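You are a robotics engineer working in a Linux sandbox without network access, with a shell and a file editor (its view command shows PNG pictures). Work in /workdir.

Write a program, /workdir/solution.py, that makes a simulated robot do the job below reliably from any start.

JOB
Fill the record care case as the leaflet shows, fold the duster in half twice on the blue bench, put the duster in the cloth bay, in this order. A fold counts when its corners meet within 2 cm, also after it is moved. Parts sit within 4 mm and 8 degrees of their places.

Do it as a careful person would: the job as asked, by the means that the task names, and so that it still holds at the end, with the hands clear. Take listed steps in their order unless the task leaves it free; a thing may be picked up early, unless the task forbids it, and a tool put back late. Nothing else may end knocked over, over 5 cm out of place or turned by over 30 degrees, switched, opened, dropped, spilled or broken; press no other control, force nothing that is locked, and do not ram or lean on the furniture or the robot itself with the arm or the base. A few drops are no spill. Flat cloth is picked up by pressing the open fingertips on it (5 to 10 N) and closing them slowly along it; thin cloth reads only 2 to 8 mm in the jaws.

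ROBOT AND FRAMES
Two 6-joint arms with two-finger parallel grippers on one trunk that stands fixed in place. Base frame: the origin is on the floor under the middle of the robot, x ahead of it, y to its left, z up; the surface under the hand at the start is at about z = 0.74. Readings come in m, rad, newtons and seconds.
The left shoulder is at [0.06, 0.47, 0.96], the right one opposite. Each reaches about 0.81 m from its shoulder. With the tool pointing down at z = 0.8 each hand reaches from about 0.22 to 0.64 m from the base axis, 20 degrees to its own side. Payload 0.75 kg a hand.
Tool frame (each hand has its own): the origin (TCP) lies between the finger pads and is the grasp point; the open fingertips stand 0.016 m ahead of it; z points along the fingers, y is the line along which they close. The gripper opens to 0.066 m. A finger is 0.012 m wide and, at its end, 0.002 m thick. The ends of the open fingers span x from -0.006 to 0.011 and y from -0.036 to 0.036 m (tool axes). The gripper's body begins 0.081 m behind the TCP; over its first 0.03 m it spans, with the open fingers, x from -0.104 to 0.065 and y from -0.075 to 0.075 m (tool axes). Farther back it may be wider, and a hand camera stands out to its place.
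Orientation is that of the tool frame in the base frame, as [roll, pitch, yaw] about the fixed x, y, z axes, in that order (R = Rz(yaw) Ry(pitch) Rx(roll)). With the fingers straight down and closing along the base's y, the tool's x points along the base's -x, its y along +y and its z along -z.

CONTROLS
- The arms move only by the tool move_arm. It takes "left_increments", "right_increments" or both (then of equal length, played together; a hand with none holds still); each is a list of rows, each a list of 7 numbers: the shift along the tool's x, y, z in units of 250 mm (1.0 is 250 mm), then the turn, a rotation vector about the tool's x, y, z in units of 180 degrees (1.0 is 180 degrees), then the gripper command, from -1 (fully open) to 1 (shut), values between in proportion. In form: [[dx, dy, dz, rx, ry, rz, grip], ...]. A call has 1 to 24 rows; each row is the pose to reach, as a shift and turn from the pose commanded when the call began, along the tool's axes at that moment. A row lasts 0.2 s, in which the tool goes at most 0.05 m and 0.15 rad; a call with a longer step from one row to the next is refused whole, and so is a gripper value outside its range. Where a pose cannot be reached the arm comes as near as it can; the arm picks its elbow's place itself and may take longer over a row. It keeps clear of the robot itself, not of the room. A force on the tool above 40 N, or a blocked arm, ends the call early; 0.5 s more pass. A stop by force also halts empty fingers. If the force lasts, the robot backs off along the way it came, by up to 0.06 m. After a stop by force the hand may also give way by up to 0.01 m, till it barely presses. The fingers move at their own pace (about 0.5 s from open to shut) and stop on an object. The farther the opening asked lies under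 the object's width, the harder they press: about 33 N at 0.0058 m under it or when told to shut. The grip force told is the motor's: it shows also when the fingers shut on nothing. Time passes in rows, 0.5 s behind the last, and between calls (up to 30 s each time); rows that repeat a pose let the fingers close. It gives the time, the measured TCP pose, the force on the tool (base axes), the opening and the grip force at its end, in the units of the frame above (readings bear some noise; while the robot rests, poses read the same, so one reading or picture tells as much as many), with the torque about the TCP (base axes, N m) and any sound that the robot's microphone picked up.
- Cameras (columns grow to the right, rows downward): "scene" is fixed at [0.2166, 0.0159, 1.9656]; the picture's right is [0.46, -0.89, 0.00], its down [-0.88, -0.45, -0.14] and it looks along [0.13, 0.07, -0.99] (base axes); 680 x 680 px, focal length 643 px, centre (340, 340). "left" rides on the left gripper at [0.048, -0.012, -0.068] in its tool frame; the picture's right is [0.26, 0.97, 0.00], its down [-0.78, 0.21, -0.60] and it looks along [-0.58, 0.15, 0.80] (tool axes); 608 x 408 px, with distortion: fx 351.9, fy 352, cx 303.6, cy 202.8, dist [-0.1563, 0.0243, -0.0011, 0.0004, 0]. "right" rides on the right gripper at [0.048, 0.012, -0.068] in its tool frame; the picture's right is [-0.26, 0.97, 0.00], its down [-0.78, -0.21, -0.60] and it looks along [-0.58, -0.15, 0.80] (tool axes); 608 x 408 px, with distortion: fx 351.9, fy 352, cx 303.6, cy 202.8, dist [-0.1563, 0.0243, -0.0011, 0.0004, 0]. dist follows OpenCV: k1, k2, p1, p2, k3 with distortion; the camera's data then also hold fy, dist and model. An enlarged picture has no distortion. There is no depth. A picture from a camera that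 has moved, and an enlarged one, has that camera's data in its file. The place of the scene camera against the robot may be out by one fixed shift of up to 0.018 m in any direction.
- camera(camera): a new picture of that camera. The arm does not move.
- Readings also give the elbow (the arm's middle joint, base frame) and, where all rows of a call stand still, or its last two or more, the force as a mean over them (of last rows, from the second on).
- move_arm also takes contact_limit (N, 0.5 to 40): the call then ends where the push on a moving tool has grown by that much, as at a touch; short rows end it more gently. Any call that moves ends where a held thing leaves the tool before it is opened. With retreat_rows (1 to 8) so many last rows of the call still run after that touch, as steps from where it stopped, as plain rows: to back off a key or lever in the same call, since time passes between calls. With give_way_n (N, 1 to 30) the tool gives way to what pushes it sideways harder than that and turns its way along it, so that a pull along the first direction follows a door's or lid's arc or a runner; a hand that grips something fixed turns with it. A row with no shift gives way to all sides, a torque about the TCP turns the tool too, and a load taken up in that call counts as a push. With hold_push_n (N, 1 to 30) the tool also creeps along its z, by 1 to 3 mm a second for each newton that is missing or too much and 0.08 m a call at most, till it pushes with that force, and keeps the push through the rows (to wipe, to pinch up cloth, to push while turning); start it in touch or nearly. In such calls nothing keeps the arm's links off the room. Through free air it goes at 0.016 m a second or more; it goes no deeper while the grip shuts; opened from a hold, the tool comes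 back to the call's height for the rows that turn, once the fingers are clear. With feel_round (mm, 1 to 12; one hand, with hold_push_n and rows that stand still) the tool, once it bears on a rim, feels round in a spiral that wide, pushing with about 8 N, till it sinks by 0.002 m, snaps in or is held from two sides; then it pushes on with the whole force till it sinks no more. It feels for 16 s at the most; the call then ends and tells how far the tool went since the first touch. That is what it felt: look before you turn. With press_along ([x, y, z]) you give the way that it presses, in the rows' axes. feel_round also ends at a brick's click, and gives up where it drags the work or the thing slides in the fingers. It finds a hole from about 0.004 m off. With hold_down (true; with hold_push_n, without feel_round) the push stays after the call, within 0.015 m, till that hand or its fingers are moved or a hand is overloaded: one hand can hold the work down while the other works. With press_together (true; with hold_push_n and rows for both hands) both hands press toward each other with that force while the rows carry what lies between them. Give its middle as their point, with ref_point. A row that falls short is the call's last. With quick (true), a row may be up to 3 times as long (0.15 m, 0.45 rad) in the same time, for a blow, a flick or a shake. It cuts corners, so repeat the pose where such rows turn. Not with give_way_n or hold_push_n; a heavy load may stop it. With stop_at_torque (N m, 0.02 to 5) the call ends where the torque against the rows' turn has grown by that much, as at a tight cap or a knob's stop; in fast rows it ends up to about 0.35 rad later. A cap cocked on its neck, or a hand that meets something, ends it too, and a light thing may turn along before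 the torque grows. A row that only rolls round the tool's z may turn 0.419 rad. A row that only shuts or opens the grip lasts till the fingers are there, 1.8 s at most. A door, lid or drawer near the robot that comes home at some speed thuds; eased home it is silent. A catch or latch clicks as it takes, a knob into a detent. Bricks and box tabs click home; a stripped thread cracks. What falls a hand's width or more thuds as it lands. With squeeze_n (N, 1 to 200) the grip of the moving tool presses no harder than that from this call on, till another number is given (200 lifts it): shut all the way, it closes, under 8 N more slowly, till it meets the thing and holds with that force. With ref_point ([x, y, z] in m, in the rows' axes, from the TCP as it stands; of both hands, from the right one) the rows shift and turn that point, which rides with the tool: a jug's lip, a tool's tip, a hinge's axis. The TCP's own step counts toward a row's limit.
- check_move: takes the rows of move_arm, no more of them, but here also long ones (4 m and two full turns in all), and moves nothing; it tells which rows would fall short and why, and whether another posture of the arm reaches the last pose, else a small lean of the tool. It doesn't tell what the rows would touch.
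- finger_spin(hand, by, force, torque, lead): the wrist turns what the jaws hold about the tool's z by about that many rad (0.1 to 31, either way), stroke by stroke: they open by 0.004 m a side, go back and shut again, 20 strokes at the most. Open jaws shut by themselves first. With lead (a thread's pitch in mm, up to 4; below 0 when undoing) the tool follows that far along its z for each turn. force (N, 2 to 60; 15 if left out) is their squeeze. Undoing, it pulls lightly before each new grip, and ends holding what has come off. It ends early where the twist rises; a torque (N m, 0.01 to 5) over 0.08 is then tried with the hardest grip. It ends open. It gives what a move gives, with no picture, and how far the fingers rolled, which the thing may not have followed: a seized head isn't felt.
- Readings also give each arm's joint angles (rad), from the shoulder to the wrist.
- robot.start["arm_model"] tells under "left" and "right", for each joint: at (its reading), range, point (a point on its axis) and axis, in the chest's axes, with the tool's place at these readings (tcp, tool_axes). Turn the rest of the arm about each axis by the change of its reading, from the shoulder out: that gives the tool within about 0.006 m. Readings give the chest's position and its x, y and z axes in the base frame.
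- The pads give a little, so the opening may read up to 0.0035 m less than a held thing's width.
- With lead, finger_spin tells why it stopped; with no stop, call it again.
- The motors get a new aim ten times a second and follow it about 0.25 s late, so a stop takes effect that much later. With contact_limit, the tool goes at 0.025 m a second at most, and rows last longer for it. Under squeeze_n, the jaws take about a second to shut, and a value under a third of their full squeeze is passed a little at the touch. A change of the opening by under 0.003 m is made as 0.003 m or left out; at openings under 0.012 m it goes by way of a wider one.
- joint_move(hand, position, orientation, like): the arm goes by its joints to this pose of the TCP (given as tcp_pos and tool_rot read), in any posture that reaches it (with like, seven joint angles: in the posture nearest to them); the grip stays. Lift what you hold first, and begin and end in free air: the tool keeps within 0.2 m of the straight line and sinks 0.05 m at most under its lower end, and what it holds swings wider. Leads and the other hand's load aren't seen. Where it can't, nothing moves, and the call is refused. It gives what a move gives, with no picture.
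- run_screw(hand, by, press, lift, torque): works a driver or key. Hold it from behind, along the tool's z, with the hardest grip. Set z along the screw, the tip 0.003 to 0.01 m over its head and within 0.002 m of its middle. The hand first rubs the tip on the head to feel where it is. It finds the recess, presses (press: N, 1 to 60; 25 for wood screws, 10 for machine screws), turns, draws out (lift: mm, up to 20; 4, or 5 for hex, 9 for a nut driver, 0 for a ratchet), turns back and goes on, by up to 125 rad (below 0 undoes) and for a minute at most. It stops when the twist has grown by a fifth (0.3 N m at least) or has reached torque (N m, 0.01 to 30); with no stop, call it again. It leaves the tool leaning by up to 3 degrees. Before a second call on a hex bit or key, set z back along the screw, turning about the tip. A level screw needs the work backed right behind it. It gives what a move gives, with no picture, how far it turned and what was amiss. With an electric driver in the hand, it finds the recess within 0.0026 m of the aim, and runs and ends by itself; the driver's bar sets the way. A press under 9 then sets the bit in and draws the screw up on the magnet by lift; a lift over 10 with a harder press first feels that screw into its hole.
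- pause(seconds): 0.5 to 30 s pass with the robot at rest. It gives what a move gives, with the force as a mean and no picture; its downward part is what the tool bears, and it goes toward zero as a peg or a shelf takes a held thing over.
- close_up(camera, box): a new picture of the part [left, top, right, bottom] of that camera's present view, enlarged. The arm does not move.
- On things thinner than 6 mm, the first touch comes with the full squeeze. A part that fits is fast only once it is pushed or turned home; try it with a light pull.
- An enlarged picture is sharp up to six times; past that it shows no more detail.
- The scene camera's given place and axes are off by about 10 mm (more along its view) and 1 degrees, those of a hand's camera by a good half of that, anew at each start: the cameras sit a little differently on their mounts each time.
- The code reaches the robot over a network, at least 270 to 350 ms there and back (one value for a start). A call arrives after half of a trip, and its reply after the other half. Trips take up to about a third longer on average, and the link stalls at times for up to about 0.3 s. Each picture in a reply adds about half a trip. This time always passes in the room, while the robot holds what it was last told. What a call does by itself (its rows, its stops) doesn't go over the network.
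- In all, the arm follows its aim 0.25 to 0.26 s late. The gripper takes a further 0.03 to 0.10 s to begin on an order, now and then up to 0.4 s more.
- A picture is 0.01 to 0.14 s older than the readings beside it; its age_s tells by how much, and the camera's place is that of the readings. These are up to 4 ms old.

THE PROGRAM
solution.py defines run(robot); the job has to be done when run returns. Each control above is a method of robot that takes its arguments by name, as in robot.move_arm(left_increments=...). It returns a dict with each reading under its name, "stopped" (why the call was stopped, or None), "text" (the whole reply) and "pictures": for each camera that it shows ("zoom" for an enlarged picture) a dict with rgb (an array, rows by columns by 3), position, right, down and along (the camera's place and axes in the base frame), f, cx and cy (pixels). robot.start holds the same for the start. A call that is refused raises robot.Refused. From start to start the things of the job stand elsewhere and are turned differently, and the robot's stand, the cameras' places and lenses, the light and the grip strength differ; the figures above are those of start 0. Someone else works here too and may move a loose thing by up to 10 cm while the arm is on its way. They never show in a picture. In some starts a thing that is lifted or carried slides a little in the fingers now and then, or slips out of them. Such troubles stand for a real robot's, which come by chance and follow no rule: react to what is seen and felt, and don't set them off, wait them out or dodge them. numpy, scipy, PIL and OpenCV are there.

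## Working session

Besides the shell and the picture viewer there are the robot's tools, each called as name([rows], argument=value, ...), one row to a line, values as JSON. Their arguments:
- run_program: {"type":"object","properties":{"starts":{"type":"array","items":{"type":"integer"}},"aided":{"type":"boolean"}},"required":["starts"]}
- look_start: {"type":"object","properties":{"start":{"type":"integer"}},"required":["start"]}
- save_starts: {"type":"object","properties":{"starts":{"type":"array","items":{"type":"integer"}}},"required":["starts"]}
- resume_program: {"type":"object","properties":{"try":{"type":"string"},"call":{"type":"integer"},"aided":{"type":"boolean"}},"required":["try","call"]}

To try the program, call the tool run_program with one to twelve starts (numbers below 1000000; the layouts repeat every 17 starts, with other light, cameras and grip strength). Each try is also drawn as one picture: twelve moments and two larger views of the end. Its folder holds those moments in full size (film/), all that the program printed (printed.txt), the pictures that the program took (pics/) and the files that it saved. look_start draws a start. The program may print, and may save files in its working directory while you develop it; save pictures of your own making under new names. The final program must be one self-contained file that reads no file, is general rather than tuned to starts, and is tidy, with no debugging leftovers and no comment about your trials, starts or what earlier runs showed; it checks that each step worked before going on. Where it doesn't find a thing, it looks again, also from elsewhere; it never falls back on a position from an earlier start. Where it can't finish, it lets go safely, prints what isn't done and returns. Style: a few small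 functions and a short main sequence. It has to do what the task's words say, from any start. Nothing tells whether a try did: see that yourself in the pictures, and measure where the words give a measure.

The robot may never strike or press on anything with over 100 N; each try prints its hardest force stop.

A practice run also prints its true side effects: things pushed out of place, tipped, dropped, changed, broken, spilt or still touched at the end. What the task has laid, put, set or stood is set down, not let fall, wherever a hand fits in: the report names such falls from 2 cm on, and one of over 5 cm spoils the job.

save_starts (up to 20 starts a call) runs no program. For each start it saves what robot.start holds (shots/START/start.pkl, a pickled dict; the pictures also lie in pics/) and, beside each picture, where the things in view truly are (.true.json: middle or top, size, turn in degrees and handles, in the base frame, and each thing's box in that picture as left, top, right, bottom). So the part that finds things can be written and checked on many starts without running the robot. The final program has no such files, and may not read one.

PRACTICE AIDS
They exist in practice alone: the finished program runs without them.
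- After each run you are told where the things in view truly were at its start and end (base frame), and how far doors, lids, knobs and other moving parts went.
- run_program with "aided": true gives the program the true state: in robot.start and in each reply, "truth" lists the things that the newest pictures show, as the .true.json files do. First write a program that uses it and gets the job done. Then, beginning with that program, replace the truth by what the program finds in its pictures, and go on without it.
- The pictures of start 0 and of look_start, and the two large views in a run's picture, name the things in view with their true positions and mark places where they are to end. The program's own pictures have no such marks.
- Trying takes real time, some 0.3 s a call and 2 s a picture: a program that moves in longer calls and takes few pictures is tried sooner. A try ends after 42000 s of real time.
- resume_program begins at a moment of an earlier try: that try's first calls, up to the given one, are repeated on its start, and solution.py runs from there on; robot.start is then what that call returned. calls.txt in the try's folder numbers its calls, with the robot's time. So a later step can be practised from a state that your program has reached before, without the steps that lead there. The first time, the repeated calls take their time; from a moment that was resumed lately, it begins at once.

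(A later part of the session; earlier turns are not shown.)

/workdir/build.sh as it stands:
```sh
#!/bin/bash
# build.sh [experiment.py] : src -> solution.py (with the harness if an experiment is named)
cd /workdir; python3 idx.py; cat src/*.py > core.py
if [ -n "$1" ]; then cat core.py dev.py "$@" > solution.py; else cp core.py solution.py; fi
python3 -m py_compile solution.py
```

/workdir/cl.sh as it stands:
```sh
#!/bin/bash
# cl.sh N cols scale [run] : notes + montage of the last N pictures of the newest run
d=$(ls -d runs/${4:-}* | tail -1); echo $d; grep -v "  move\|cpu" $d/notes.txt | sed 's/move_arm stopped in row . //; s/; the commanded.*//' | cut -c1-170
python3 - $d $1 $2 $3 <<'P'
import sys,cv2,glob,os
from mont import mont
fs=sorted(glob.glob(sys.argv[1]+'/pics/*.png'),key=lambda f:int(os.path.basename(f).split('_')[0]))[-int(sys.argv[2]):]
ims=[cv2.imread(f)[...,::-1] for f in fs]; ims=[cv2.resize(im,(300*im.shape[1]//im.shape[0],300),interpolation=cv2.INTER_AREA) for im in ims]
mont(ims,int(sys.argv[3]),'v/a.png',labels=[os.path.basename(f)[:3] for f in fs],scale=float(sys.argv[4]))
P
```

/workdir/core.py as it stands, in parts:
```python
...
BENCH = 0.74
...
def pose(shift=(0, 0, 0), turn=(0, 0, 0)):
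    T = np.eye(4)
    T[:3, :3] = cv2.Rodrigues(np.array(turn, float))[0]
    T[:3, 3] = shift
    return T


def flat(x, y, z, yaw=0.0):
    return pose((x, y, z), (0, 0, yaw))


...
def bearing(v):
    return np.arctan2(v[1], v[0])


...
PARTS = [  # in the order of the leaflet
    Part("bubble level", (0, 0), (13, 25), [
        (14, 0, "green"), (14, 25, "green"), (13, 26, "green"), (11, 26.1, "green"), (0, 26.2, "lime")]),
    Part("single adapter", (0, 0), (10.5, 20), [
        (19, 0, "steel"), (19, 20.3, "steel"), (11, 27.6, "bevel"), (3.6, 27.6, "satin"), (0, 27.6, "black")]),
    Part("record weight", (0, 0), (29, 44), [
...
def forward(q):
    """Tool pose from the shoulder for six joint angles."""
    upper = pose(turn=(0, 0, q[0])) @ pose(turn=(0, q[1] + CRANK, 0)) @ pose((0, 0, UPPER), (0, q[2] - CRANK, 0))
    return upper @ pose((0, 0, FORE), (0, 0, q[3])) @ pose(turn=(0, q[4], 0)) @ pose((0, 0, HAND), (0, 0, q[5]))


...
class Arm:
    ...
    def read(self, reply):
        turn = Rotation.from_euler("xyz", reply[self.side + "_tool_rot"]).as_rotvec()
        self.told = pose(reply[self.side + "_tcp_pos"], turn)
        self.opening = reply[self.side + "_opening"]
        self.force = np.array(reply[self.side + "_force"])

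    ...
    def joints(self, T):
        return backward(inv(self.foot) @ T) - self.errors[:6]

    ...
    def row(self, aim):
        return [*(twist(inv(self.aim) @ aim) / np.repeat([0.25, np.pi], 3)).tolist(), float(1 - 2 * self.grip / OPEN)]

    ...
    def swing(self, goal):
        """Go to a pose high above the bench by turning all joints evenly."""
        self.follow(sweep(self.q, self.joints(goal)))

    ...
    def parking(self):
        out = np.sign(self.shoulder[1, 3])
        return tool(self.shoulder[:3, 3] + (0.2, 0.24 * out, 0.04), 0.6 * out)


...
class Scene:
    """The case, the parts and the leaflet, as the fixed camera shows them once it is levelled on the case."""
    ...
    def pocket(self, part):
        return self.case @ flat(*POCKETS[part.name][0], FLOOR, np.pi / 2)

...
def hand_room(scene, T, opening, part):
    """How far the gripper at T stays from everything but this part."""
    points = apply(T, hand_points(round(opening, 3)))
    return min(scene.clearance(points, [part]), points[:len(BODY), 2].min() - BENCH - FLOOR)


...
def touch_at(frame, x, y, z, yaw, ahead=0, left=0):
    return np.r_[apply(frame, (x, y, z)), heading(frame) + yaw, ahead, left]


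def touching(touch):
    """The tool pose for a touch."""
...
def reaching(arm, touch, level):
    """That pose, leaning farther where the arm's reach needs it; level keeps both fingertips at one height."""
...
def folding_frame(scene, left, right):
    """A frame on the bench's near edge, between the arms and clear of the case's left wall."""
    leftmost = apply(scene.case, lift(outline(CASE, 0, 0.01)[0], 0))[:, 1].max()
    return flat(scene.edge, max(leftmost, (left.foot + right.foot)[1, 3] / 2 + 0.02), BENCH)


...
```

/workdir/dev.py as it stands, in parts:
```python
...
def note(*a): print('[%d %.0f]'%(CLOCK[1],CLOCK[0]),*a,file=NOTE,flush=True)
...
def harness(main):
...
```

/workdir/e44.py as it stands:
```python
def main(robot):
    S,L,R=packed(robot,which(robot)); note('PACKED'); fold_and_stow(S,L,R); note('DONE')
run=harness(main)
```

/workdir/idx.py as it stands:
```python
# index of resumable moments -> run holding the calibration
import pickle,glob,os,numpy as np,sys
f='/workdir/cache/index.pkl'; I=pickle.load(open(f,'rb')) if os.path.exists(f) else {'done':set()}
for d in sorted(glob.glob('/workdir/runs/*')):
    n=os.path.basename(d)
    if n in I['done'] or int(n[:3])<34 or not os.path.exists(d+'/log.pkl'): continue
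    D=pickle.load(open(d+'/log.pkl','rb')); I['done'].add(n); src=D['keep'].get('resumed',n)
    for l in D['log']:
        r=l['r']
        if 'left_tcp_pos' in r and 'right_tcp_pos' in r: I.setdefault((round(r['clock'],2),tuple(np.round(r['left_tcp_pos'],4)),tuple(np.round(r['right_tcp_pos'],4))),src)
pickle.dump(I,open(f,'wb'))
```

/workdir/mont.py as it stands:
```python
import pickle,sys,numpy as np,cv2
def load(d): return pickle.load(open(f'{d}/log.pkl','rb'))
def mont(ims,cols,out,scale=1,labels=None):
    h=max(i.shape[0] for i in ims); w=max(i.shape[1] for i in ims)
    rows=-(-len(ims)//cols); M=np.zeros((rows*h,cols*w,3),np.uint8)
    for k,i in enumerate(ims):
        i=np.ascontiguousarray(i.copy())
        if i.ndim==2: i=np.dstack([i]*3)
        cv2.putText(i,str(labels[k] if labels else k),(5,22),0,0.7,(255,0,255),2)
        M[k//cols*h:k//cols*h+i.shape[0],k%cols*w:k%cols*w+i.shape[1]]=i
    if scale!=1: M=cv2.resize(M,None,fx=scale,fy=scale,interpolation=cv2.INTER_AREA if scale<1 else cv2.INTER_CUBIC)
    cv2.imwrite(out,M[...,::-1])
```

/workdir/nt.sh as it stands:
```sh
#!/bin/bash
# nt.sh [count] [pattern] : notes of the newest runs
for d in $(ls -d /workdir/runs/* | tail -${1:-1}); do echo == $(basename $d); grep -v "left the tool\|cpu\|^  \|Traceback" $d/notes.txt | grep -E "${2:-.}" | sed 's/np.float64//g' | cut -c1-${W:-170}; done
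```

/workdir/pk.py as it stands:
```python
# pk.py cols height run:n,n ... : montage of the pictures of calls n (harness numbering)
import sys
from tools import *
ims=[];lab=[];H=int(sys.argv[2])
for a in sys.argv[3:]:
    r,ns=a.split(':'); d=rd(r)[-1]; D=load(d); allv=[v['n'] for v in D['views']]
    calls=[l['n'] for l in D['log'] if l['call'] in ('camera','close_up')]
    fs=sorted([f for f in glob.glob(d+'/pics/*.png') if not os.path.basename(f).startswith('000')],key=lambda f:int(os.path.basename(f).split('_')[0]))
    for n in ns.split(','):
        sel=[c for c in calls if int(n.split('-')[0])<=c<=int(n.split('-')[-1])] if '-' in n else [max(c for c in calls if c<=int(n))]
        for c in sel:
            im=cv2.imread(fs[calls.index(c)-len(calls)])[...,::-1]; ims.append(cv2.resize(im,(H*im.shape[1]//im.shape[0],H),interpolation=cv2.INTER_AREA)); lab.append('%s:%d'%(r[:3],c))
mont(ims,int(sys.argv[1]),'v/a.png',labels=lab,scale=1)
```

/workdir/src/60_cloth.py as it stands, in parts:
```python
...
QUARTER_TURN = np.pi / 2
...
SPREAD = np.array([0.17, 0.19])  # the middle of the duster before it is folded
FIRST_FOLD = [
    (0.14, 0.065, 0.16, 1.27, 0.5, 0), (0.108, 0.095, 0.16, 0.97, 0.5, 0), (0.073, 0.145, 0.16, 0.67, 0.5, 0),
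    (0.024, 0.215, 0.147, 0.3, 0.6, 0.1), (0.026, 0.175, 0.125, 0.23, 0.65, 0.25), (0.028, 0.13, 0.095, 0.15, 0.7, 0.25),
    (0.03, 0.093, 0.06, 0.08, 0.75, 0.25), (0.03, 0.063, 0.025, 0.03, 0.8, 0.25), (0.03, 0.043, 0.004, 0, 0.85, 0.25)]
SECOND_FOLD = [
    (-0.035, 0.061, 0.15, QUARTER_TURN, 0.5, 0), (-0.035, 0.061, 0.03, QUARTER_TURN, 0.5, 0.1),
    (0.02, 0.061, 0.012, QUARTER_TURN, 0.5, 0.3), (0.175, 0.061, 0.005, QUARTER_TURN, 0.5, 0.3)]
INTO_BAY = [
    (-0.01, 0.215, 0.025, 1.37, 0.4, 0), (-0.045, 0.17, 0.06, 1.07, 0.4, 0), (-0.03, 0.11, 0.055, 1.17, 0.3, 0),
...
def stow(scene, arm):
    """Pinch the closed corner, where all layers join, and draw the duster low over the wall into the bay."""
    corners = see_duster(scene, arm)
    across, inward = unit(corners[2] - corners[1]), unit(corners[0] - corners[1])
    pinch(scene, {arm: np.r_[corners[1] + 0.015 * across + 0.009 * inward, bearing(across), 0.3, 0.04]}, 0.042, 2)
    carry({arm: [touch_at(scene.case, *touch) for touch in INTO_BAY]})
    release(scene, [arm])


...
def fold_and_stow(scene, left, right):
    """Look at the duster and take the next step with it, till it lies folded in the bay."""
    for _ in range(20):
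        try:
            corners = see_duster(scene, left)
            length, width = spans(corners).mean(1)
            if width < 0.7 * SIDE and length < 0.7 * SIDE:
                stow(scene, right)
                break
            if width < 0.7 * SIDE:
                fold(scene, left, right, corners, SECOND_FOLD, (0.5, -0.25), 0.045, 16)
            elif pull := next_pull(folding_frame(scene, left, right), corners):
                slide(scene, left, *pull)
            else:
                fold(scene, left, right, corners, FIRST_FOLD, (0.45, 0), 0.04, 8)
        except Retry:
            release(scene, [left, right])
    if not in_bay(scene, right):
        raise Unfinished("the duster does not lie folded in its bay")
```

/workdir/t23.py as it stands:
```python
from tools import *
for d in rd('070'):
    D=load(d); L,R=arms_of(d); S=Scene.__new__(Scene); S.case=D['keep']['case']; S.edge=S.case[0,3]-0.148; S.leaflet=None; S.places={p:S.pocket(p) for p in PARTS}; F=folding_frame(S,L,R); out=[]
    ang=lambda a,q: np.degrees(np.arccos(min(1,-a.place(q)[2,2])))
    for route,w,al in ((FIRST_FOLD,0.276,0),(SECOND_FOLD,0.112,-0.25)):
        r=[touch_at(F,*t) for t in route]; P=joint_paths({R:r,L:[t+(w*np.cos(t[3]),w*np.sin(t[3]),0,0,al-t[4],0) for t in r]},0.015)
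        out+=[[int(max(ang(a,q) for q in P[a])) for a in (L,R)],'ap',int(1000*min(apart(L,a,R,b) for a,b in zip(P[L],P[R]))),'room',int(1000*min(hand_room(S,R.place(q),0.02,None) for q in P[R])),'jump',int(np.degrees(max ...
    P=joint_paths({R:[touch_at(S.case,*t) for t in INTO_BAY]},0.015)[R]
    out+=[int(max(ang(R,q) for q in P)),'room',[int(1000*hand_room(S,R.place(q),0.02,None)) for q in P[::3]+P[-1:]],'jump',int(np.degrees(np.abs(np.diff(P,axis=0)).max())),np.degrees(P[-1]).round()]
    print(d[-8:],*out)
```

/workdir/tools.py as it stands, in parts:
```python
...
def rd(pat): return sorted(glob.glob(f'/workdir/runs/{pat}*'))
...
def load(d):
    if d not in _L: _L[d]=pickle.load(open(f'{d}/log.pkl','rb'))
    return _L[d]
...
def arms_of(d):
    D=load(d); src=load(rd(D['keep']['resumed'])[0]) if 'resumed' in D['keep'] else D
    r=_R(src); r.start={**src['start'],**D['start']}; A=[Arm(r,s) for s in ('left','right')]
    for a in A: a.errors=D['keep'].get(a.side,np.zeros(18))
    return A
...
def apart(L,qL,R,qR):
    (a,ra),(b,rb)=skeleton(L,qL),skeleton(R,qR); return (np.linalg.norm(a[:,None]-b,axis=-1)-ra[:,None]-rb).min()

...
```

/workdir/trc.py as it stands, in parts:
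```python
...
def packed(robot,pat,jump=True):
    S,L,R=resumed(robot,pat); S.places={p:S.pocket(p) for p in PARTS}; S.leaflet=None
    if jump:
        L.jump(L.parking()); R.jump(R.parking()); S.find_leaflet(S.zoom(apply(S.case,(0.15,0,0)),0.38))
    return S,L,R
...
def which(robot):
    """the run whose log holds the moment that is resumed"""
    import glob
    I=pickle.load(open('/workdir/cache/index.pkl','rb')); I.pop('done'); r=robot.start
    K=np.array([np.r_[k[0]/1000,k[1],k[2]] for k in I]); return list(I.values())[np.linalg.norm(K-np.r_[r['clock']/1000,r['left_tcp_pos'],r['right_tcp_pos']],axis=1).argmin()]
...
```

```bash
cd /workdir && W=400 ./nt.sh; ./cl.sh 8 4 1 >/dev/null
```

```text
== 083_start9
[9 1039] see r [[-106,219],[48,228],[52,368],[-102,373]] spans [[154,154],[155,140]] off [[3,-5],[3,-4],[1,-2],[2,-4]]
[12 1051] pressed [('r', '[2,4,3]', 'roll', (0.002), 'lean', 0.66, 17.0)]
[29 1072] W (41.6, '[2,4,3]', 0.002, 16.0) (32.2, '[1,6,3]', 0.002, 16.0) (23.1, '[0,7,3]', 0.002, 15.0) (13.6, '[0,7,3]', 0.002, 15.0) (4.9, '[2,6,3]', -0.004, 14.0) (4.9, '[2,6,3]', -0.006, 14.0)
[31 1075] W 0.0018
[32 1075] TRUE  [[-96,362,1],[-96,361,4],[-99,363,3],[-97,363,2]] d [3 4 2 4 3 2] top 0.766
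[39 1097] TRUE released [[-96,362,1],[-96,361,4],[-99,363,3],[-97,363,2]] d [3 4 2 4 3 2] top 0.756
[44 1113] BODY r 0 0.85 [(0.0, 0.78, (0.27)), (0.05, 0.78, (0.27)), (0.1, 0.78, (0.27)), (0.1, 0.9, 'every row is in reach')]
[48 1123] BODY r 0 0.6 [(0.0, 0.78, (0.27)), (0.05, 0.78, (0.27)), (0.1, 0.78, (0.27)), (0.1, 0.9, 'every row is in reach')]
[52 1134] BODY r 0 0.4 [(0.0, 0.78, (0.22)), (0.05, 0.78, (0.22)), (0.1, 0.78, (0.22)), (0.1, 0.9, 'every row is in reach')]
[56 1146] BODY r 1.5707963267948966 0.5 [(0.0, 0.78, (0.21)), (0.05, 0.78, (0.21)), (0.1, 0.78, (0.21)), (0.1, 0.9, 'every row is in reach')]
[63 1168] BODY l [(0.14, 0.78, (0.2)), (0.2, 0.78, (0.2)), (0.14, 0.9, 'every row is in reach'), (0.2, 0.9, 'every row is in reach')]
```

```bash
cd /workdir && python3 - <<'E'
from tools import *
for r in ('081','080'):
    d=rd(r)[0]; D=load(d); L,R=arms_of(d)
    for l in D['log']:
        if r=='081' and l['n'] in (49,50,53) and 'right_tcp_pos' in l['r']:
            R.read(l['r']); print(l['n'],R.told[:3,3],R.T[:3,3],np.degrees(R.q).round(),D['keep']['case'][:3,3])
for d in rd('070')+rd('034'):
    D=load(d); L,R=arms_of(d); c=D['keep']['case']; F=flat(c[0,3]-0.148,max(c[1,3]+0.185,(L.foot+R.foot)[1,3]/2+0.02),BENCH)
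    o=[]
    for a,t in ((R,(0.03,0.043,0.004,0,0.85,0.25)),(R,(-0.035,0.061,0.03,np.pi/2,0.5,0.1)),(L,(-0.035,0.172,0.03,np.pi/2,-0.25,0.1))):
        T=touching(touch_at(F,*t)); o.append(((a.shoulder@forward(a.joints(T)))[:3,3]*1000).round())
    print(d[-10:],*o)
E
```

```text
49 [0.2785 0.1963 0.8896] [0.2563 0.2302 0.8921] [ 78.  57.  41. -31.  48.  67.] [ 0.3833 -0.3241  0.74  ]
50 [0.2819 0.0845 0.7977] [0.2588 0.1179 0.7971] [ 79.  50.  72. -50.  47. 102.] [ 0.3833 -0.3241  0.74  ]
53 [0.282  0.0839 0.797 ] [0.2589 0.1173 0.7964] [ 79.  50.  72. -50.  47. 102.] [ 0.3833 -0.3241  0.74  ]
70_start10 [284.  68. 758.] [227.  87. 784.] [226. 215. 787.]
70_start11 [286.  64. 759.] [225.  81. 782.] [226. 210. 787.]
70_start12 [286.  66. 766.] [219.  79. 782.] [218. 208. 786.]
70_start13 [259.  93. 769.] [209.  94. 783.] [220. 212. 786.]
70_start14 [273.  81. 763.] [219.  91. 784.] [223. 216. 784.]
70_start15 [279.  64. 760.] [222.  83. 788.] [217. 211. 783.]
70_start16 [263.  79. 768.] [206.  87. 787.] [211. 209. 786.]
070_start7 [280.  58. 765.] [219.  72. 786.] [219. 195. 784.]
070_start9 [283.  63. 762.] [224.  83. 789.] [220. 205. 785.]
034_start0 [286.  51. 755.] [226.  77. 787.] [216. 205. 787.]
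34_start25 [288.  62. 760.] [229.  84. 788.] [228. 213. 788.]
034_start3 [272.  76. 762.] [218.  88. 784.] [223. 209. 788.]
034_start4 [259.  90. 770.] [209.  95. 788.] [219. 206. 783.]
034_start5 [275.  63. 759.] [222.  85. 793.] [218. 209. 786.]
034_start6 [265.  71. 760.] [214.  85. 787.] [214. 208. 787.]
```

View /workdir/runs/081_start7/film.png

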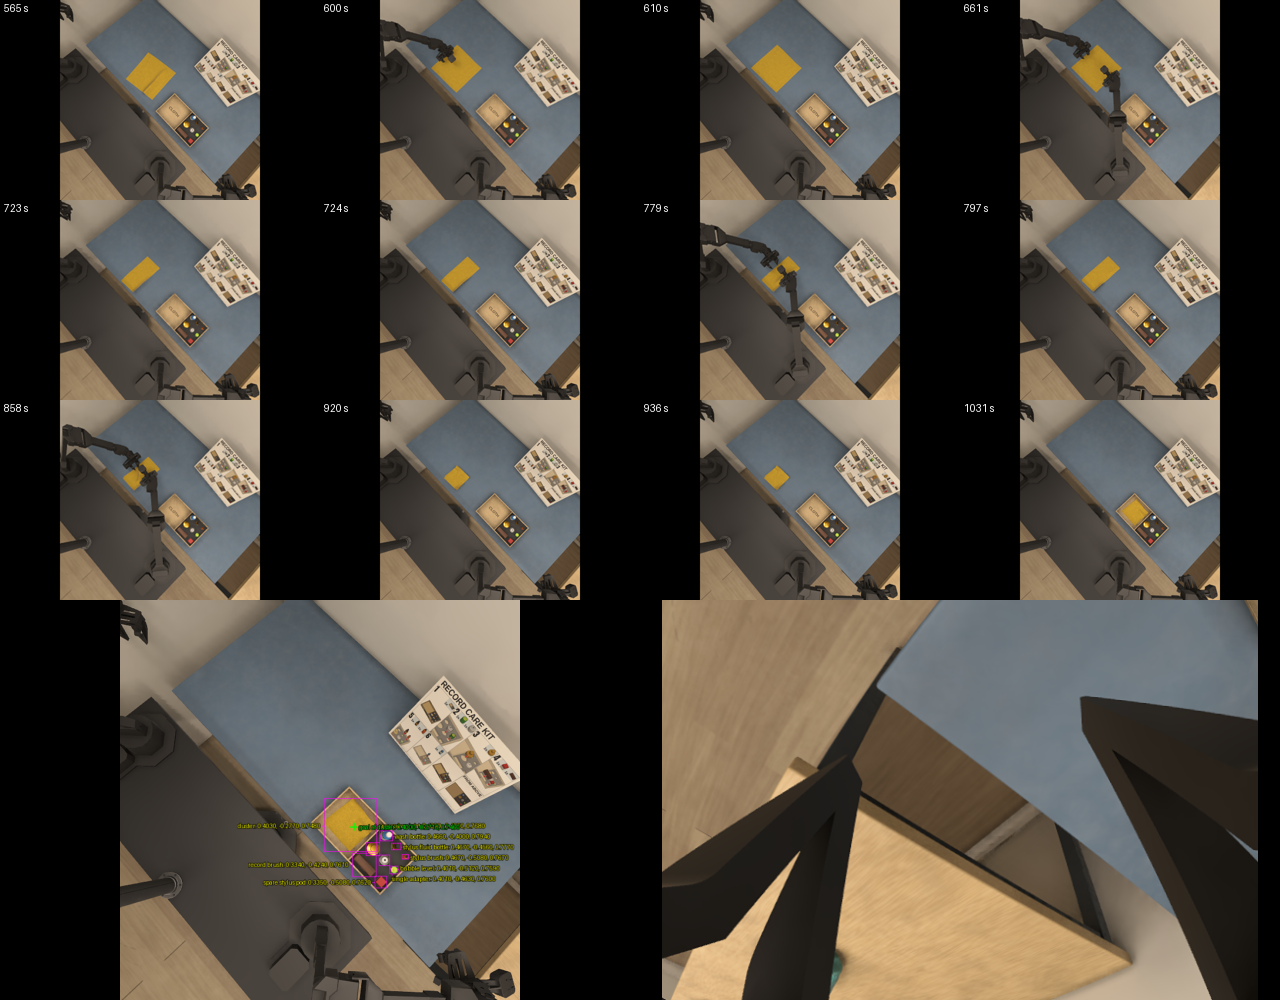

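```bash
cd /workdir
cat > e47.py <<'E'
import re
def limit(robot,a,t):
    T=touching(np.r_[0.33,t]); r=robot._r.check_move(**{a.side+'_increments':[a.row(pose((-0.007*k,0,0))@T) for k in range(24)]})
    m=re.findall(r'rows? (\d+)[^;()]*body',r['text']); return int(330-7*(min(map(int,m))-2)) if m else 0
def main(robot):
    S,L,R=packed(robot,which(robot)); R.errors=np.zeros(18); L.errors=np.zeros(18)
    R.swing(touching(np.r_[0.36,0.07,0.88,0.7,0.4,0]))
    for z in (0.745,0.78):
        note('r0 z',z,[[limit(robot,R,(0.07,z,0,ah,b)) for b in (0.25,0.45)] for ah in (0.3,0.45,0.6,0.85)])
    note('r90',[[limit(robot,R,(0.085,z,np.pi/2,0.5,b)) for b in (0.1,0.3,0.5)] for z in (0.755,0.775,0.8)])
    R.swing(R.parking()); L.swing(touching(np.r_[0.34,0.2,0.88,np.pi/2,-0.25,0]))
    note('l90',[[limit(robot,L,(0.2,z,np.pi/2,-0.25,b)) for b in (0.1,0.3,0.5)] for z in (0.755,0.775,0.8)])
run=harness(main)
E
./build.sh trc.py e47.py
cat > t33.py <<'E'
from tools import *
for d in rd('070_start7')+rd('070_start9')+rd('070_start15'):
    D=load(d); L,R=arms_of(d); S=Scene.__new__(Scene); S.case=D['keep']['case']; S.edge=S.case[0,3]-0.148; S.leaflet=None; S.places={p:S.pocket(p) for p in PARTS}; F=folding_frame(S,L,R); w=0.276
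    print(d[-8:])
    for ah,b in ((0.3,0.25),(0.45,0.25),(0.3,0.45),(0.45,0.45),(0.6,0.45)):
        t=touch_at(F,0.04,0.045,0.004,0,ah,b); o=[]
        for bl in (0.25,0.1,0,-0.2):
            tl=t+(w,0,0,0,-ah,bl-b); TL=reaching(L,tl,False); o.append((int(1000*apart(L,L.joints(TL),R,R.joints(reaching(R,t,False)))),(TL[:2,2]/-TL[2,2]).round(2).tolist()))
        print(' ',ah,b,o,'room',int(1000*hand_room(S,reaching(R,t,False),0.02,None)))
E
python3 t33.py
```

```text
0_start7
  0.3 0.25 [(13, [0.72, 0.15]), (75, [0.34, -0.08]), (98, [0.24, -0.19]), (117, [0.16, -0.33])] room 50
  0.45 0.25 [(26, [0.72, 0.15]), (86, [0.34, -0.08]), (110, [0.24, -0.19]), (131, [0.16, -0.33])] room 42
  0.3 0.45 [(25, [0.72, 0.15]), (90, [0.34, -0.08]), (109, [0.24, -0.19]), (119, [0.16, -0.33])] room 34
  0.45 0.45 [(38, [0.72, 0.15]), (99, [0.34, -0.08]), (121, [0.24, -0.19]), (137, [0.16, -0.33])] room 30
  0.6 0.45 [(46, [0.72, 0.15]), (105, [0.34, -0.08]), (126, [0.24, -0.19]), (148, [0.16, -0.33])] room 24
0_start9
  0.3 0.25 [(21, [0.61, 0.17]), (76, [0.31, -0.06]), (98, [0.22, -0.17]), (113, [0.13, -0.3])] room 10
  0.45 0.25 [(33, [0.61, 0.17]), (87, [0.31, -0.06]), (109, [0.22, -0.17]), (131, [0.13, -0.3])] room 12
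  0.3 0.45 [(32, [0.61, 0.17]), (91, [0.31, -0.06]), (104, [0.22, -0.17]), (114, [0.13, -0.3])] room 5
  0.45 0.45 [(44, [0.61, 0.17]), (101, [0.31, -0.06]), (122, [0.22, -0.17]), (133, [0.13, -0.3])] room 6
  0.6 0.45 [(54, [0.61, 0.17]), (106, [0.31, -0.06]), (128, [0.22, -0.17]), (149, [0.13, -0.3])] room 9
_start15
  0.3 0.25 [(20, [0.68, 0.16]), (80, [0.33, -0.07]), (103, [0.24, -0.18]), (117, [0.15, -0.32])] room 9
  0.45 0.25 [(34, [0.68, 0.16]), (91, [0.33, -0.07]), (114, [0.24, -0.18]), (136, [0.15, -0.32])] room 11
  0.3 0.45 [(32, [0.68, 0.16]), (95, [0.33, -0.07]), (111, [0.24, -0.18]), (119, [0.15, -0.32])] room 3
  0.45 0.45 [(45, [0.68, 0.16]), (104, [0.33, -0.07]), (126, [0.24, -0.18]), (139, [0.15, -0.32])] room 6
  0.6 0.45 [(54, [0.68, 0.16]), (111, [0.33, -0.07]), (132, [0.24, -0.18]), (154, [0.15, -0.32])] room 9
```

resume_program(try="080_start9", call=381)

```text
start 9: the program ran to its end; ended at 1054 s after 42 calls; force stops 0; side effects: none; picture: runs/084_start9/film.png
truly, at the start (base frame, m): wash bottle middle [0.633, -0.164, 0.788], turned -69.0 degrees; stylus fluid bottle middle [0.695, -0.207, 0.771], turned -76.0 degrees; stylus brush middle [0.576, -0.209, 0.761], turned -60.0 degrees; record weight middle [0.642, -0.058, 0.762], turned -104.0 degrees; single adapter middle [0.543, -0.126, 0.754], turned -114.0 degrees; bubble level middle [0.549, -0.278, 0.753], turned -62.0 degrees; record brush middle [0.564, 0.064, 0.755], turned -78.0 degrees; spare stylus pod middle [0.644, -0.343, 0.756], turned -113.0 degrees; duster middle [0.47, 0.271, 0.742], its own corners [[0.301, 0.39, 0.741], [0.341, 0.115, 0.741], [0.637, 0.146, 0.741], [0.594, 0.438, 0.741]], 98% lying open; blue bench top [0.625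, 0.1, 0.74], turned -90.0 degrees; cloth bay top [0.4, -0.071, 0.746], turned -90.0 degrees
truly, at the end (base frame, m): wash bottle middle [0.466, -0.201, 0.794], turned -24.0 degrees; stylus fluid bottle middle [0.466, -0.257, 0.777], turned -29.0 degrees; stylus brush middle [0.466, -0.309, 0.767], turned 1.0 degrees; record weight middle [0.4, -0.205, 0.768], turned -43.0 degrees; single adapter middle [0.4, -0.264, 0.76], turned -54.0 degrees; bubble level middle [0.4, -0.313, 0.759], turned 29.0 degrees; record brush middle [0.334, -0.225, 0.761], turned -90.0 degrees; spare stylus pod middle [0.334, -0.308, 0.762], turned 91.0 degrees; duster middle [0.367, 0.142, 0.743], its own corners [[0.301, 0.213, 0.741], [0.301, 0.214, 0.744], [0.299, 0.216, 0.743], [0.3, 0.214, 0.742]], 25% lying open; blue bench top [0.625, 0.1, 0.74], turned -90.0 degrees; cloth bay top [0.4, -0.071, 0.746], turned -90.0 degrees; record care case middle [0.4, -0.155, 0.755], turned -90.0 degrees
```

resume_program(try="070_start7", call=214)

```text
start 7: the program ran to its end; ended at 601 s after 42 calls; force stops 0; side effects: none; picture: runs/085_start7/film.png
truly, at the start (base frame, m): wash bottle middle [0.683, -0.301, 0.788], turned -70.0 degrees; stylus fluid bottle middle [0.623, -0.301, 0.771], turned -59.0 degrees; stylus brush middle [0.65, -0.492, 0.761], turned -99.0 degrees; record weight middle [0.635, -0.212, 0.762], turned -78.0 degrees; single adapter middle [0.541, -0.311, 0.754], turned -95.0 degrees; bubble level middle [0.613, -0.451, 0.753], turned -89.0 degrees; record brush middle [0.543, -0.22, 0.755], turned -88.0 degrees; spare stylus pod middle [0.684, -0.413, 0.756], turned -61.0 degrees; duster middle [0.47, 0.071, 0.742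], its own corners [[0.301, 0.19, 0.741], [0.341, -0.085, 0.741], [0.637, -0.054, 0.741], [0.594, 0.238, 0.741]], 98% lying open; blue bench top [0.625, -0.1, 0.74], turned -90.0 degrees; cloth bay top [0.4, -0.271, 0.746], turned -90.0 degrees; record care case middle [0.4, -0.355, 0.755], turned -90.0 degrees
truly, at the end (base frame, m): wash bottle middle [0.466, -0.4, 0.794], turned -130.0 degrees; stylus fluid bottle middle [0.467, -0.456, 0.777], turned -89.0 degrees; stylus brush middle [0.467, -0.508, 0.767], turned 171.0 degrees; record weight middle [0.4, -0.405, 0.768], turned 12.0 degrees; single adapter middle [0.401, -0.463, 0.76], turned -156.0 degrees; bubble level middle [0.401, -0.512, 0.759], turned -149.0 degrees; record brush middle [0.334, -0.424, 0.761], turned 90.0 degrees; spare stylus pod middle [0.335, -0.508, 0.762], turned 1.0 degrees; duster middle [0.47, 0.071, 0.742], its own corners [[0.301, 0.19, 0.741], [0.341, -0.085, 0.741], [0.637, -0.054, 0.741], [0.594, 0.238, 0.741]], 98% lying open; blue bench top [0.625, -0.1, 0.74], turned -90.0 degrees; cloth bay top [0.4, -0.271, 0.746], turned -90.0 degrees; record care case middle [0.4, -0.355, 0.755], turned -90.0 degrees
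```

```bash
cd /workdir && ./nt.sh 2
```

```text
== 084_start9
[5 1028] r0 z 0.745 [[267, 267], [274, 274], [281, 281], [288, 288]]
[5 1028] r0 z 0.78 [[218, 218], [225, 232], [281, 281], [288, 288]]
[5 1028] r90 [[218, 197, 190], [211, 197, 190], [204, 197, 190]]
[8 1051] l90 [[211, 197, 190], [211, 197, 190], [204, 197, 190]]
== 085_start7
[5 576] r0 z 0.745 [[267, 267], [274, 274], [281, 281], [288, 288]]
[5 576] r0 z 0.78 [[218, 218], [225, 225], [281, 281], [288, 288]]
[5 576] r90 [[225, 211, 197], [218, 211, 197], [211, 204, 197]]
[8 598] l90 [[232, 218, 211], [232, 218, 211], [225, 218, 211]]
```

```bash
cd /workdir
python3 - <<'E'
s=open('src/60_cloth.py').read()
a=s.index('FIRST_FOLD = ['); b=s.index('INTO_BAY = [')
s=s[:a]+'''FIRST_FOLD = [
    (0.14, 0.065, 0.16, 1.27, 0.5, 0), (0.108, 0.095, 0.16, 0.97, 0.5, 0), (0.073, 0.145, 0.16, 0.67, 0.5, 0),
    (0.03, 0.213, 0.147, 0.3, 0.4, 0.1), (0.032, 0.173, 0.125, 0.23, 0.3, 0.1), (0.035, 0.129, 0.095, 0.15, 0.2, 0.1),
    (0.037, 0.092, 0.06, 0.08, 0.1, 0.1), (0.04, 0.063, 0.025, 0.03, 0.1, 0.1), (0.04, 0.043, 0.004, 0, 0.1, 0.1)]
SECOND_FOLD = [
    (-0.03, 0.061, 0.15, QUARTER_TURN, 0.5, 0.2), (-0.03, 0.061, 0.04, QUARTER_TURN, 0.5, 0.4),
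    (0.02, 0.061, 0.012, QUARTER_TURN, 0.5, 0.3), (0.15, 0.061, 0.005, QUARTER_TURN, 0.5, 0.3)]
'''+s[b:]
s=s.replace("0.009 * inward, bearing(across), 0.3, 0.04]}, 0.042, 2)","0.013 * inward, bearing(across), 0.3, 0]}, 0.046, 8)")
s=s.replace("(0.5, -0.25), 0.045, 16)","(0.5, -0.25), 0.045, 13)")
open('src/60_cloth.py','w').write(s)
E
./build.sh trc.py e44.py; python3 t23.py | cut -c1-125
```

```text
_start10 [21, 54] ap 69 room 14 jump 6 ok True | [25, 36] ap 21 room 7 jump 4 ok True | 22 room [7, 20, 29, 40, 31, 23, 27, 2
_start11 [18, 53] ap 71 room 13 jump 6 ok True | [25, 36] ap 20 room 7 jump 4 ok True | 22 room [7, 20, 29, 40, 31, 23, 27, 2
_start12 [18, 53] ap 63 room 11 jump 6 ok True | [25, 37] ap 14 room 7 jump 5 ok True | 22 room [7, 20, 29, 40, 31, 23, 27, 2
_start13 [19, 54] ap 63 room 11 jump 6 ok True | [25, 36] ap 13 room 7 jump 4 ok True | 22 room [7, 20, 29, 40, 31, 23, 27, 2
_start14 [21, 54] ap 54 room 13 jump 6 ok True | [25, 36] ap 12 room 7 jump 4 ok True | 22 room [7, 20, 29, 40, 31, 23, 27, 2
_start15 [19, 51] ap 60 room 11 jump 6 ok True | [25, 35] ap 28 room 7 jump 5 ok True | 22 room [7, 20, 29, 40, 31, 23, 27, 2
_start16 [17, 51] ap 70 room 11 jump 6 ok True | [25, 36] ap 13 room 7 jump 5 ok True | 22 room [7, 20, 29, 40, 31, 23, 27, 2
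0_start7 [19, 49] ap 55 room 68 jump 6 ok True | [25, 34] ap 15 room 31 jump 4 ok True | 22 room [7, 20, 29, 40, 31, 23, 27, 
0_start9 [17, 53] ap 58 room 12 jump 6 ok True | [25, 36] ap 25 room 7 jump 5 ok True | 22 room [7, 20, 29, 40, 31, 23, 27, 2
```

resume_program(try="070_start9", call=276, aided=true)

```text
start 9: the program ran to its end; ended at 1141 s after 149 calls; force stops 0; side effects: none; picture: runs/086_start9/film.png
truly, at the start (base frame, m): wash bottle middle [0.633, -0.164, 0.788], turned -69.0 degrees; stylus fluid bottle middle [0.695, -0.207, 0.771], turned -76.0 degrees; stylus brush middle [0.576, -0.209, 0.761], turned -60.0 degrees; record weight middle [0.642, -0.058, 0.762], turned -104.0 degrees; single adapter middle [0.543, -0.126, 0.754], turned -114.0 degrees; bubble level middle [0.549, -0.278, 0.753], turned -62.0 degrees; record brush middle [0.564, 0.064, 0.755], turned -78.0 degrees; spare stylus pod middle [0.644, -0.343, 0.756], turned -113.0 degrees; duster middle [0.47, 0.271, 0.742], its own corners [[0.301, 0.39, 0.741], [0.341, 0.115, 0.741], [0.637, 0.146, 0.741], [0.594, 0.438, 0.741]], 98% lying open; blue bench top [0.625, 0.1, 0.74], turned -90.0 degrees; cloth bay top [0.4, -0.071, 0.746], turned -90.0 degrees
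truly, at the end (base frame, m): wash bottle middle [0.466, -0.201, 0.794], turned -24.0 degrees; stylus fluid bottle middle [0.466, -0.257, 0.777], turned -29.0 degrees; stylus brush middle [0.466, -0.309, 0.767], turned 1.0 degrees; record weight middle [0.4, -0.205, 0.768], turned -43.0 degrees; single adapter middle [0.4, -0.264, 0.76], turned -54.0 degrees; bubble level middle [0.4, -0.313, 0.759], turned 29.0 degrees; record brush middle [0.334, -0.225, 0.761], turned -90.0 degrees; spare stylus pod middle [0.334, -0.308, 0.762], turned 91.0 degrees; duster middle [0.398, -0.073, 0.748], its own corners [[0.327, -0.002, 0.747], [0.325, -0.007, 0.749], [0.323, -0.006, 0.748], [0.325, -0.004, 0.747]], 26% lying open; blue bench top [0.625, 0.1, 0.74], turned -90.0 degrees; cloth bay top [0.4, -0.071, 0.746], turned -90.0 degrees
```

resume_program(try="070_start7", call=214, aided=true)

```text
start 7: the program ran to its end; ended at 940 s after 146 calls; force stops 0; side effects: none; picture: runs/087_start7/film.png
truly, at the start (base frame, m): wash bottle middle [0.683, -0.301, 0.788], turned -70.0 degrees; stylus fluid bottle middle [0.623, -0.301, 0.771], turned -59.0 degrees; stylus brush middle [0.65, -0.492, 0.761], turned -99.0 degrees; record weight middle [0.635, -0.212, 0.762], turned -78.0 degrees; single adapter middle [0.541, -0.311, 0.754], turned -95.0 degrees; bubble level middle [0.613, -0.451, 0.753], turned -89.0 degrees; record brush middle [0.543, -0.22, 0.755], turned -88.0 degrees; spare stylus pod middle [0.684, -0.413, 0.756], turned -61.0 degrees; duster middle [0.47, 0.071, 0.742], its own corners [[0.301, 0.19, 0.741], [0.341, -0.085, 0.741], [0.637, -0.054, 0.741], [0.594, 0.238, 0.741]], 98% lying open; blue bench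 top [0.625, -0.1, 0.74], turned -90.0 degrees; cloth bay top [0.4, -0.271, 0.746], turned -90.0 degrees; record care case middle [0.4, -0.355, 0.755], turned -90.0 degrees
truly, at the end (base frame, m): wash bottle middle [0.466, -0.4, 0.794], turned -130.0 degrees; stylus fluid bottle middle [0.467, -0.456, 0.777], turned -89.0 degrees; stylus brush middle [0.467, -0.508, 0.767], turned 171.0 degrees; record weight middle [0.4, -0.405, 0.768], turned 12.0 degrees; single adapter middle [0.401, -0.463, 0.76], turned -156.0 degrees; bubble level middle [0.401, -0.512, 0.759], turned -149.0 degrees; record brush middle [0.334, -0.424, 0.761], turned 90.0 degrees; spare stylus pod middle [0.335, -0.508, 0.762], turned 1.0 degrees; duster middle [0.415, -0.277, 0.75], its own corners [[0.352, -0.201, 0.747], [0.351, -0.203, 0.75], [0.348, -0.203, 0.748], [0.349, -0.204, 0.747]], 25% lying open; blue bench top [0.625, -0.1, 0.74], turned -90.0 degrees; cloth bay top [0.4, -0.271, 0.746], turned -90.0 degrees
```

resume_program(try="070_start13", call=247, aided=true)

```text
start 13: the program ran to its end; ended at 1050 s after 150 calls; force stops 0; side effects: none; picture: runs/088_start13/film.png
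truly, at the start (base frame, m): wash bottle middle [0.638, -0.093, 0.788], turned -111.0 degrees; stylus fluid bottle middle [0.619, -0.221, 0.771], turned -73.0 degrees; stylus brush middle [0.531, -0.366, 0.761], turned -85.0 degrees; record weight middle [0.562, -0.07, 0.762], turned -89.0 degrees; single adapter middle [0.554, -0.191, 0.754], turned -86.0 degrees; bubble level middle [0.539, -0.275, 0.753], turned -87.0 degrees; record brush middle [0.565, 0.021, 0.755], turned -96.0 degrees; spare stylus pod middle [0.663, -0.292, 0.756], turned -109.0 degrees; duster middle [0.47, 0.271, 0.742], its own corners [[0.301, 0.39, 0.741], [0.341, 0.115, 0.741], [0.637, 0.146, 0.741], [0.594, 0.439, 0.741]], 98% lying open; blue bench top [0.625, 0.1, 0.74], turned -90.0 degrees; cloth bay top [0.4, -0.071, 0.746], turned -90.0 degrees; record care case middle [0.4, -0.155, 0.755], turned -90.0 degrees
truly, at the end (base frame, m): wash bottle middle [0.467, -0.201, 0.794], turned -36.0 degrees; stylus fluid bottle middle [0.467, -0.257, 0.777], turned -118.0 degrees; stylus brush middle [0.466, -0.31, 0.767], turned 35.0 degrees; record weight middle [0.401, -0.204, 0.768], turned -59.0 degrees; single adapter middle [0.401, -0.264, 0.76], turned 20.0 degrees; bubble level middle [0.4, -0.313, 0.759], turned 4.0 degrees; record brush middle [0.335, -0.225, 0.761], turned 90.0 degrees; spare stylus pod middle [0.334, -0.309, 0.762], turned -180.0 degrees; duster middle [0.399, -0.075, 0.751], its own corners [[0.33, 0.001, 0.747], [0.325, -0.018, 0.749], [0.323, -0.016, 0.748], [0.33, -0.001, 0.747]], 25% lying open; blue bench top [0.625, 0.1, 0.74], turned -90.0 degrees; cloth bay top [0.4, -0.071, 0.746], turned -90.0 degrees
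```

```bash
cd /workdir && ./nt.sh 3 'LIFTED|pinched|TRUE|REPLY|RETRY|BAY|Err|Unf|Retry'
```

```text
== 086_start9
[17 783] TRUE released [[-104,531,1],[-119,233,1],[177,222,1],[189,519,1]] d [298 418 293 296 420 297] top 0.743
[46 858] pinched [('r', 1.8), ('l', 1.8)]
[48 862] LIFTED [30,243,150] [45,511,155] [[42,525,20],[23,230,16],[28,230,15],[45,525,20]]
[60 901] TRUE released [[179,361,2],[-119,364,1],[-121,361,1],[177,359,1]] d [298 300   3   4 296 298] top 0.752
[93 986] pinched [('r', 2.4), ('l', 4.2)]
[95 989] LIFTED [32,238,157] [32,348,153] [[39,339,20],[20,346,22],[26,342,18],[35,339,17]]
[106 1026] TRUE released [[-124,368,1],[-124,371,4],[-126,371,2],[-125,368,2]] d [4 4 1 3 4 3] top 0.755
[134 1094] pinched [('r', 2.1)]
[143 1122] TRUE released [[-73,153,7],[-75,148,9],[-77,149,8],[-75,151,7]] d [6 6 3 2 4 3] top 0.762
[149 1140] TRUE END [[-73,153,7],[-75,148,9],[-77,149,8],[-75,151,7]] d [6 6 3 2 4 3] top 0.762
[149 1140] IN_BAY True
== 087_start7
[16 609] TRUE released [[-125,702,1],[-115,405,1],[176,412,1],[174,709,1]] d [297 418 299 291 419 297] top 0.743
[45 679] pinched [('r', 1.8), ('l', 1.8)]
[47 682] LIFTED [27,421,146] [29,695,160] [[31,709,22],[23,416,10],[28,415,9],[34,711,23]]
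[59 719] TRUE released [[183,547,2],[-115,551,1],[-117,548,1],[182,545,1]] d [298 300   2   4 297 299] top 0.754
[90 793] pinched [('r', 2.2), ('l', 2.9)]
[92 797] LIFTED [33,427,150] [36,535,153] [[42,528,17],[23,539,19],[24,538,16],[39,535,15]]
[103 834] TRUE released [[-126,542,1],[-132,549,3],[-131,550,2],[-130,542,2]] d [9 9 4 2 7 8] top 0.76
[131 899] pinched [('r', 2.2)]
[140 924] TRUE released [[-48,154,7],[-49,152,10],[-52,152,8],[-51,151,7]] d [4 5 4 4 4 2] top 0.769
[146 939] TRUE END [[-48,154,7],[-49,152,10],[-52,152,8],[-51,151,7]] d [4 5 4 4 4 2] top 0.769
[146 939] IN_BAY True
== 088_start13
[17 693] TRUE released [[-101,533,1],[-119,235,1],[176,220,1],[192,517,1]] d [299 418 293 295 420 297] top 0.743
[49 773] pinched [('r', 1.8), ('l', 2.1)]
[51 777] LIFTED [26,245,150] [49,511,160] [[46,529,24],[18,235,14],[22,236,13],[48,529,25]]
[63 817] TRUE released [[182,360,2],[-116,369,1],[-118,365,1],[181,357,1]] d [298 300   3   4 297 299] top 0.754
[94 895] pinched [('r', 2.1), ('l', 3.2)]
[96 899] LIFTED [26,241,151] [36,351,157] [[46,353,23],[29,365,28],[40,361,21],[45,361,22]]
[107 939] TRUE released [[-128,364,1],[-129,367,4],[-129,368,3],[-128,366,2]] d [4 5 2 1 2 2] top 0.76
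[135 1008] pinched [('r', 2.4)]
[144 1031] TRUE released [[-70,156,7],[-75,137,9],[-77,139,8],[-70,154,7]] d [20 18  2  3 18 17] top 0.769
[150 1049] TRUE END [[-70,156,7],[-75,137,9],[-77,139,8],[-70,154,7]] d [20 18  2  3 18 17] top 0.769
[150 1049] IN_BAY True
```

```bash
cd /workdir; git init -q 2>/dev/null; mkdir -p bak; cp -r src bak/src_088; python3 pk.py 3 420 088:107,144,148 086:143 087:103,140
```

```text
(no output)
```

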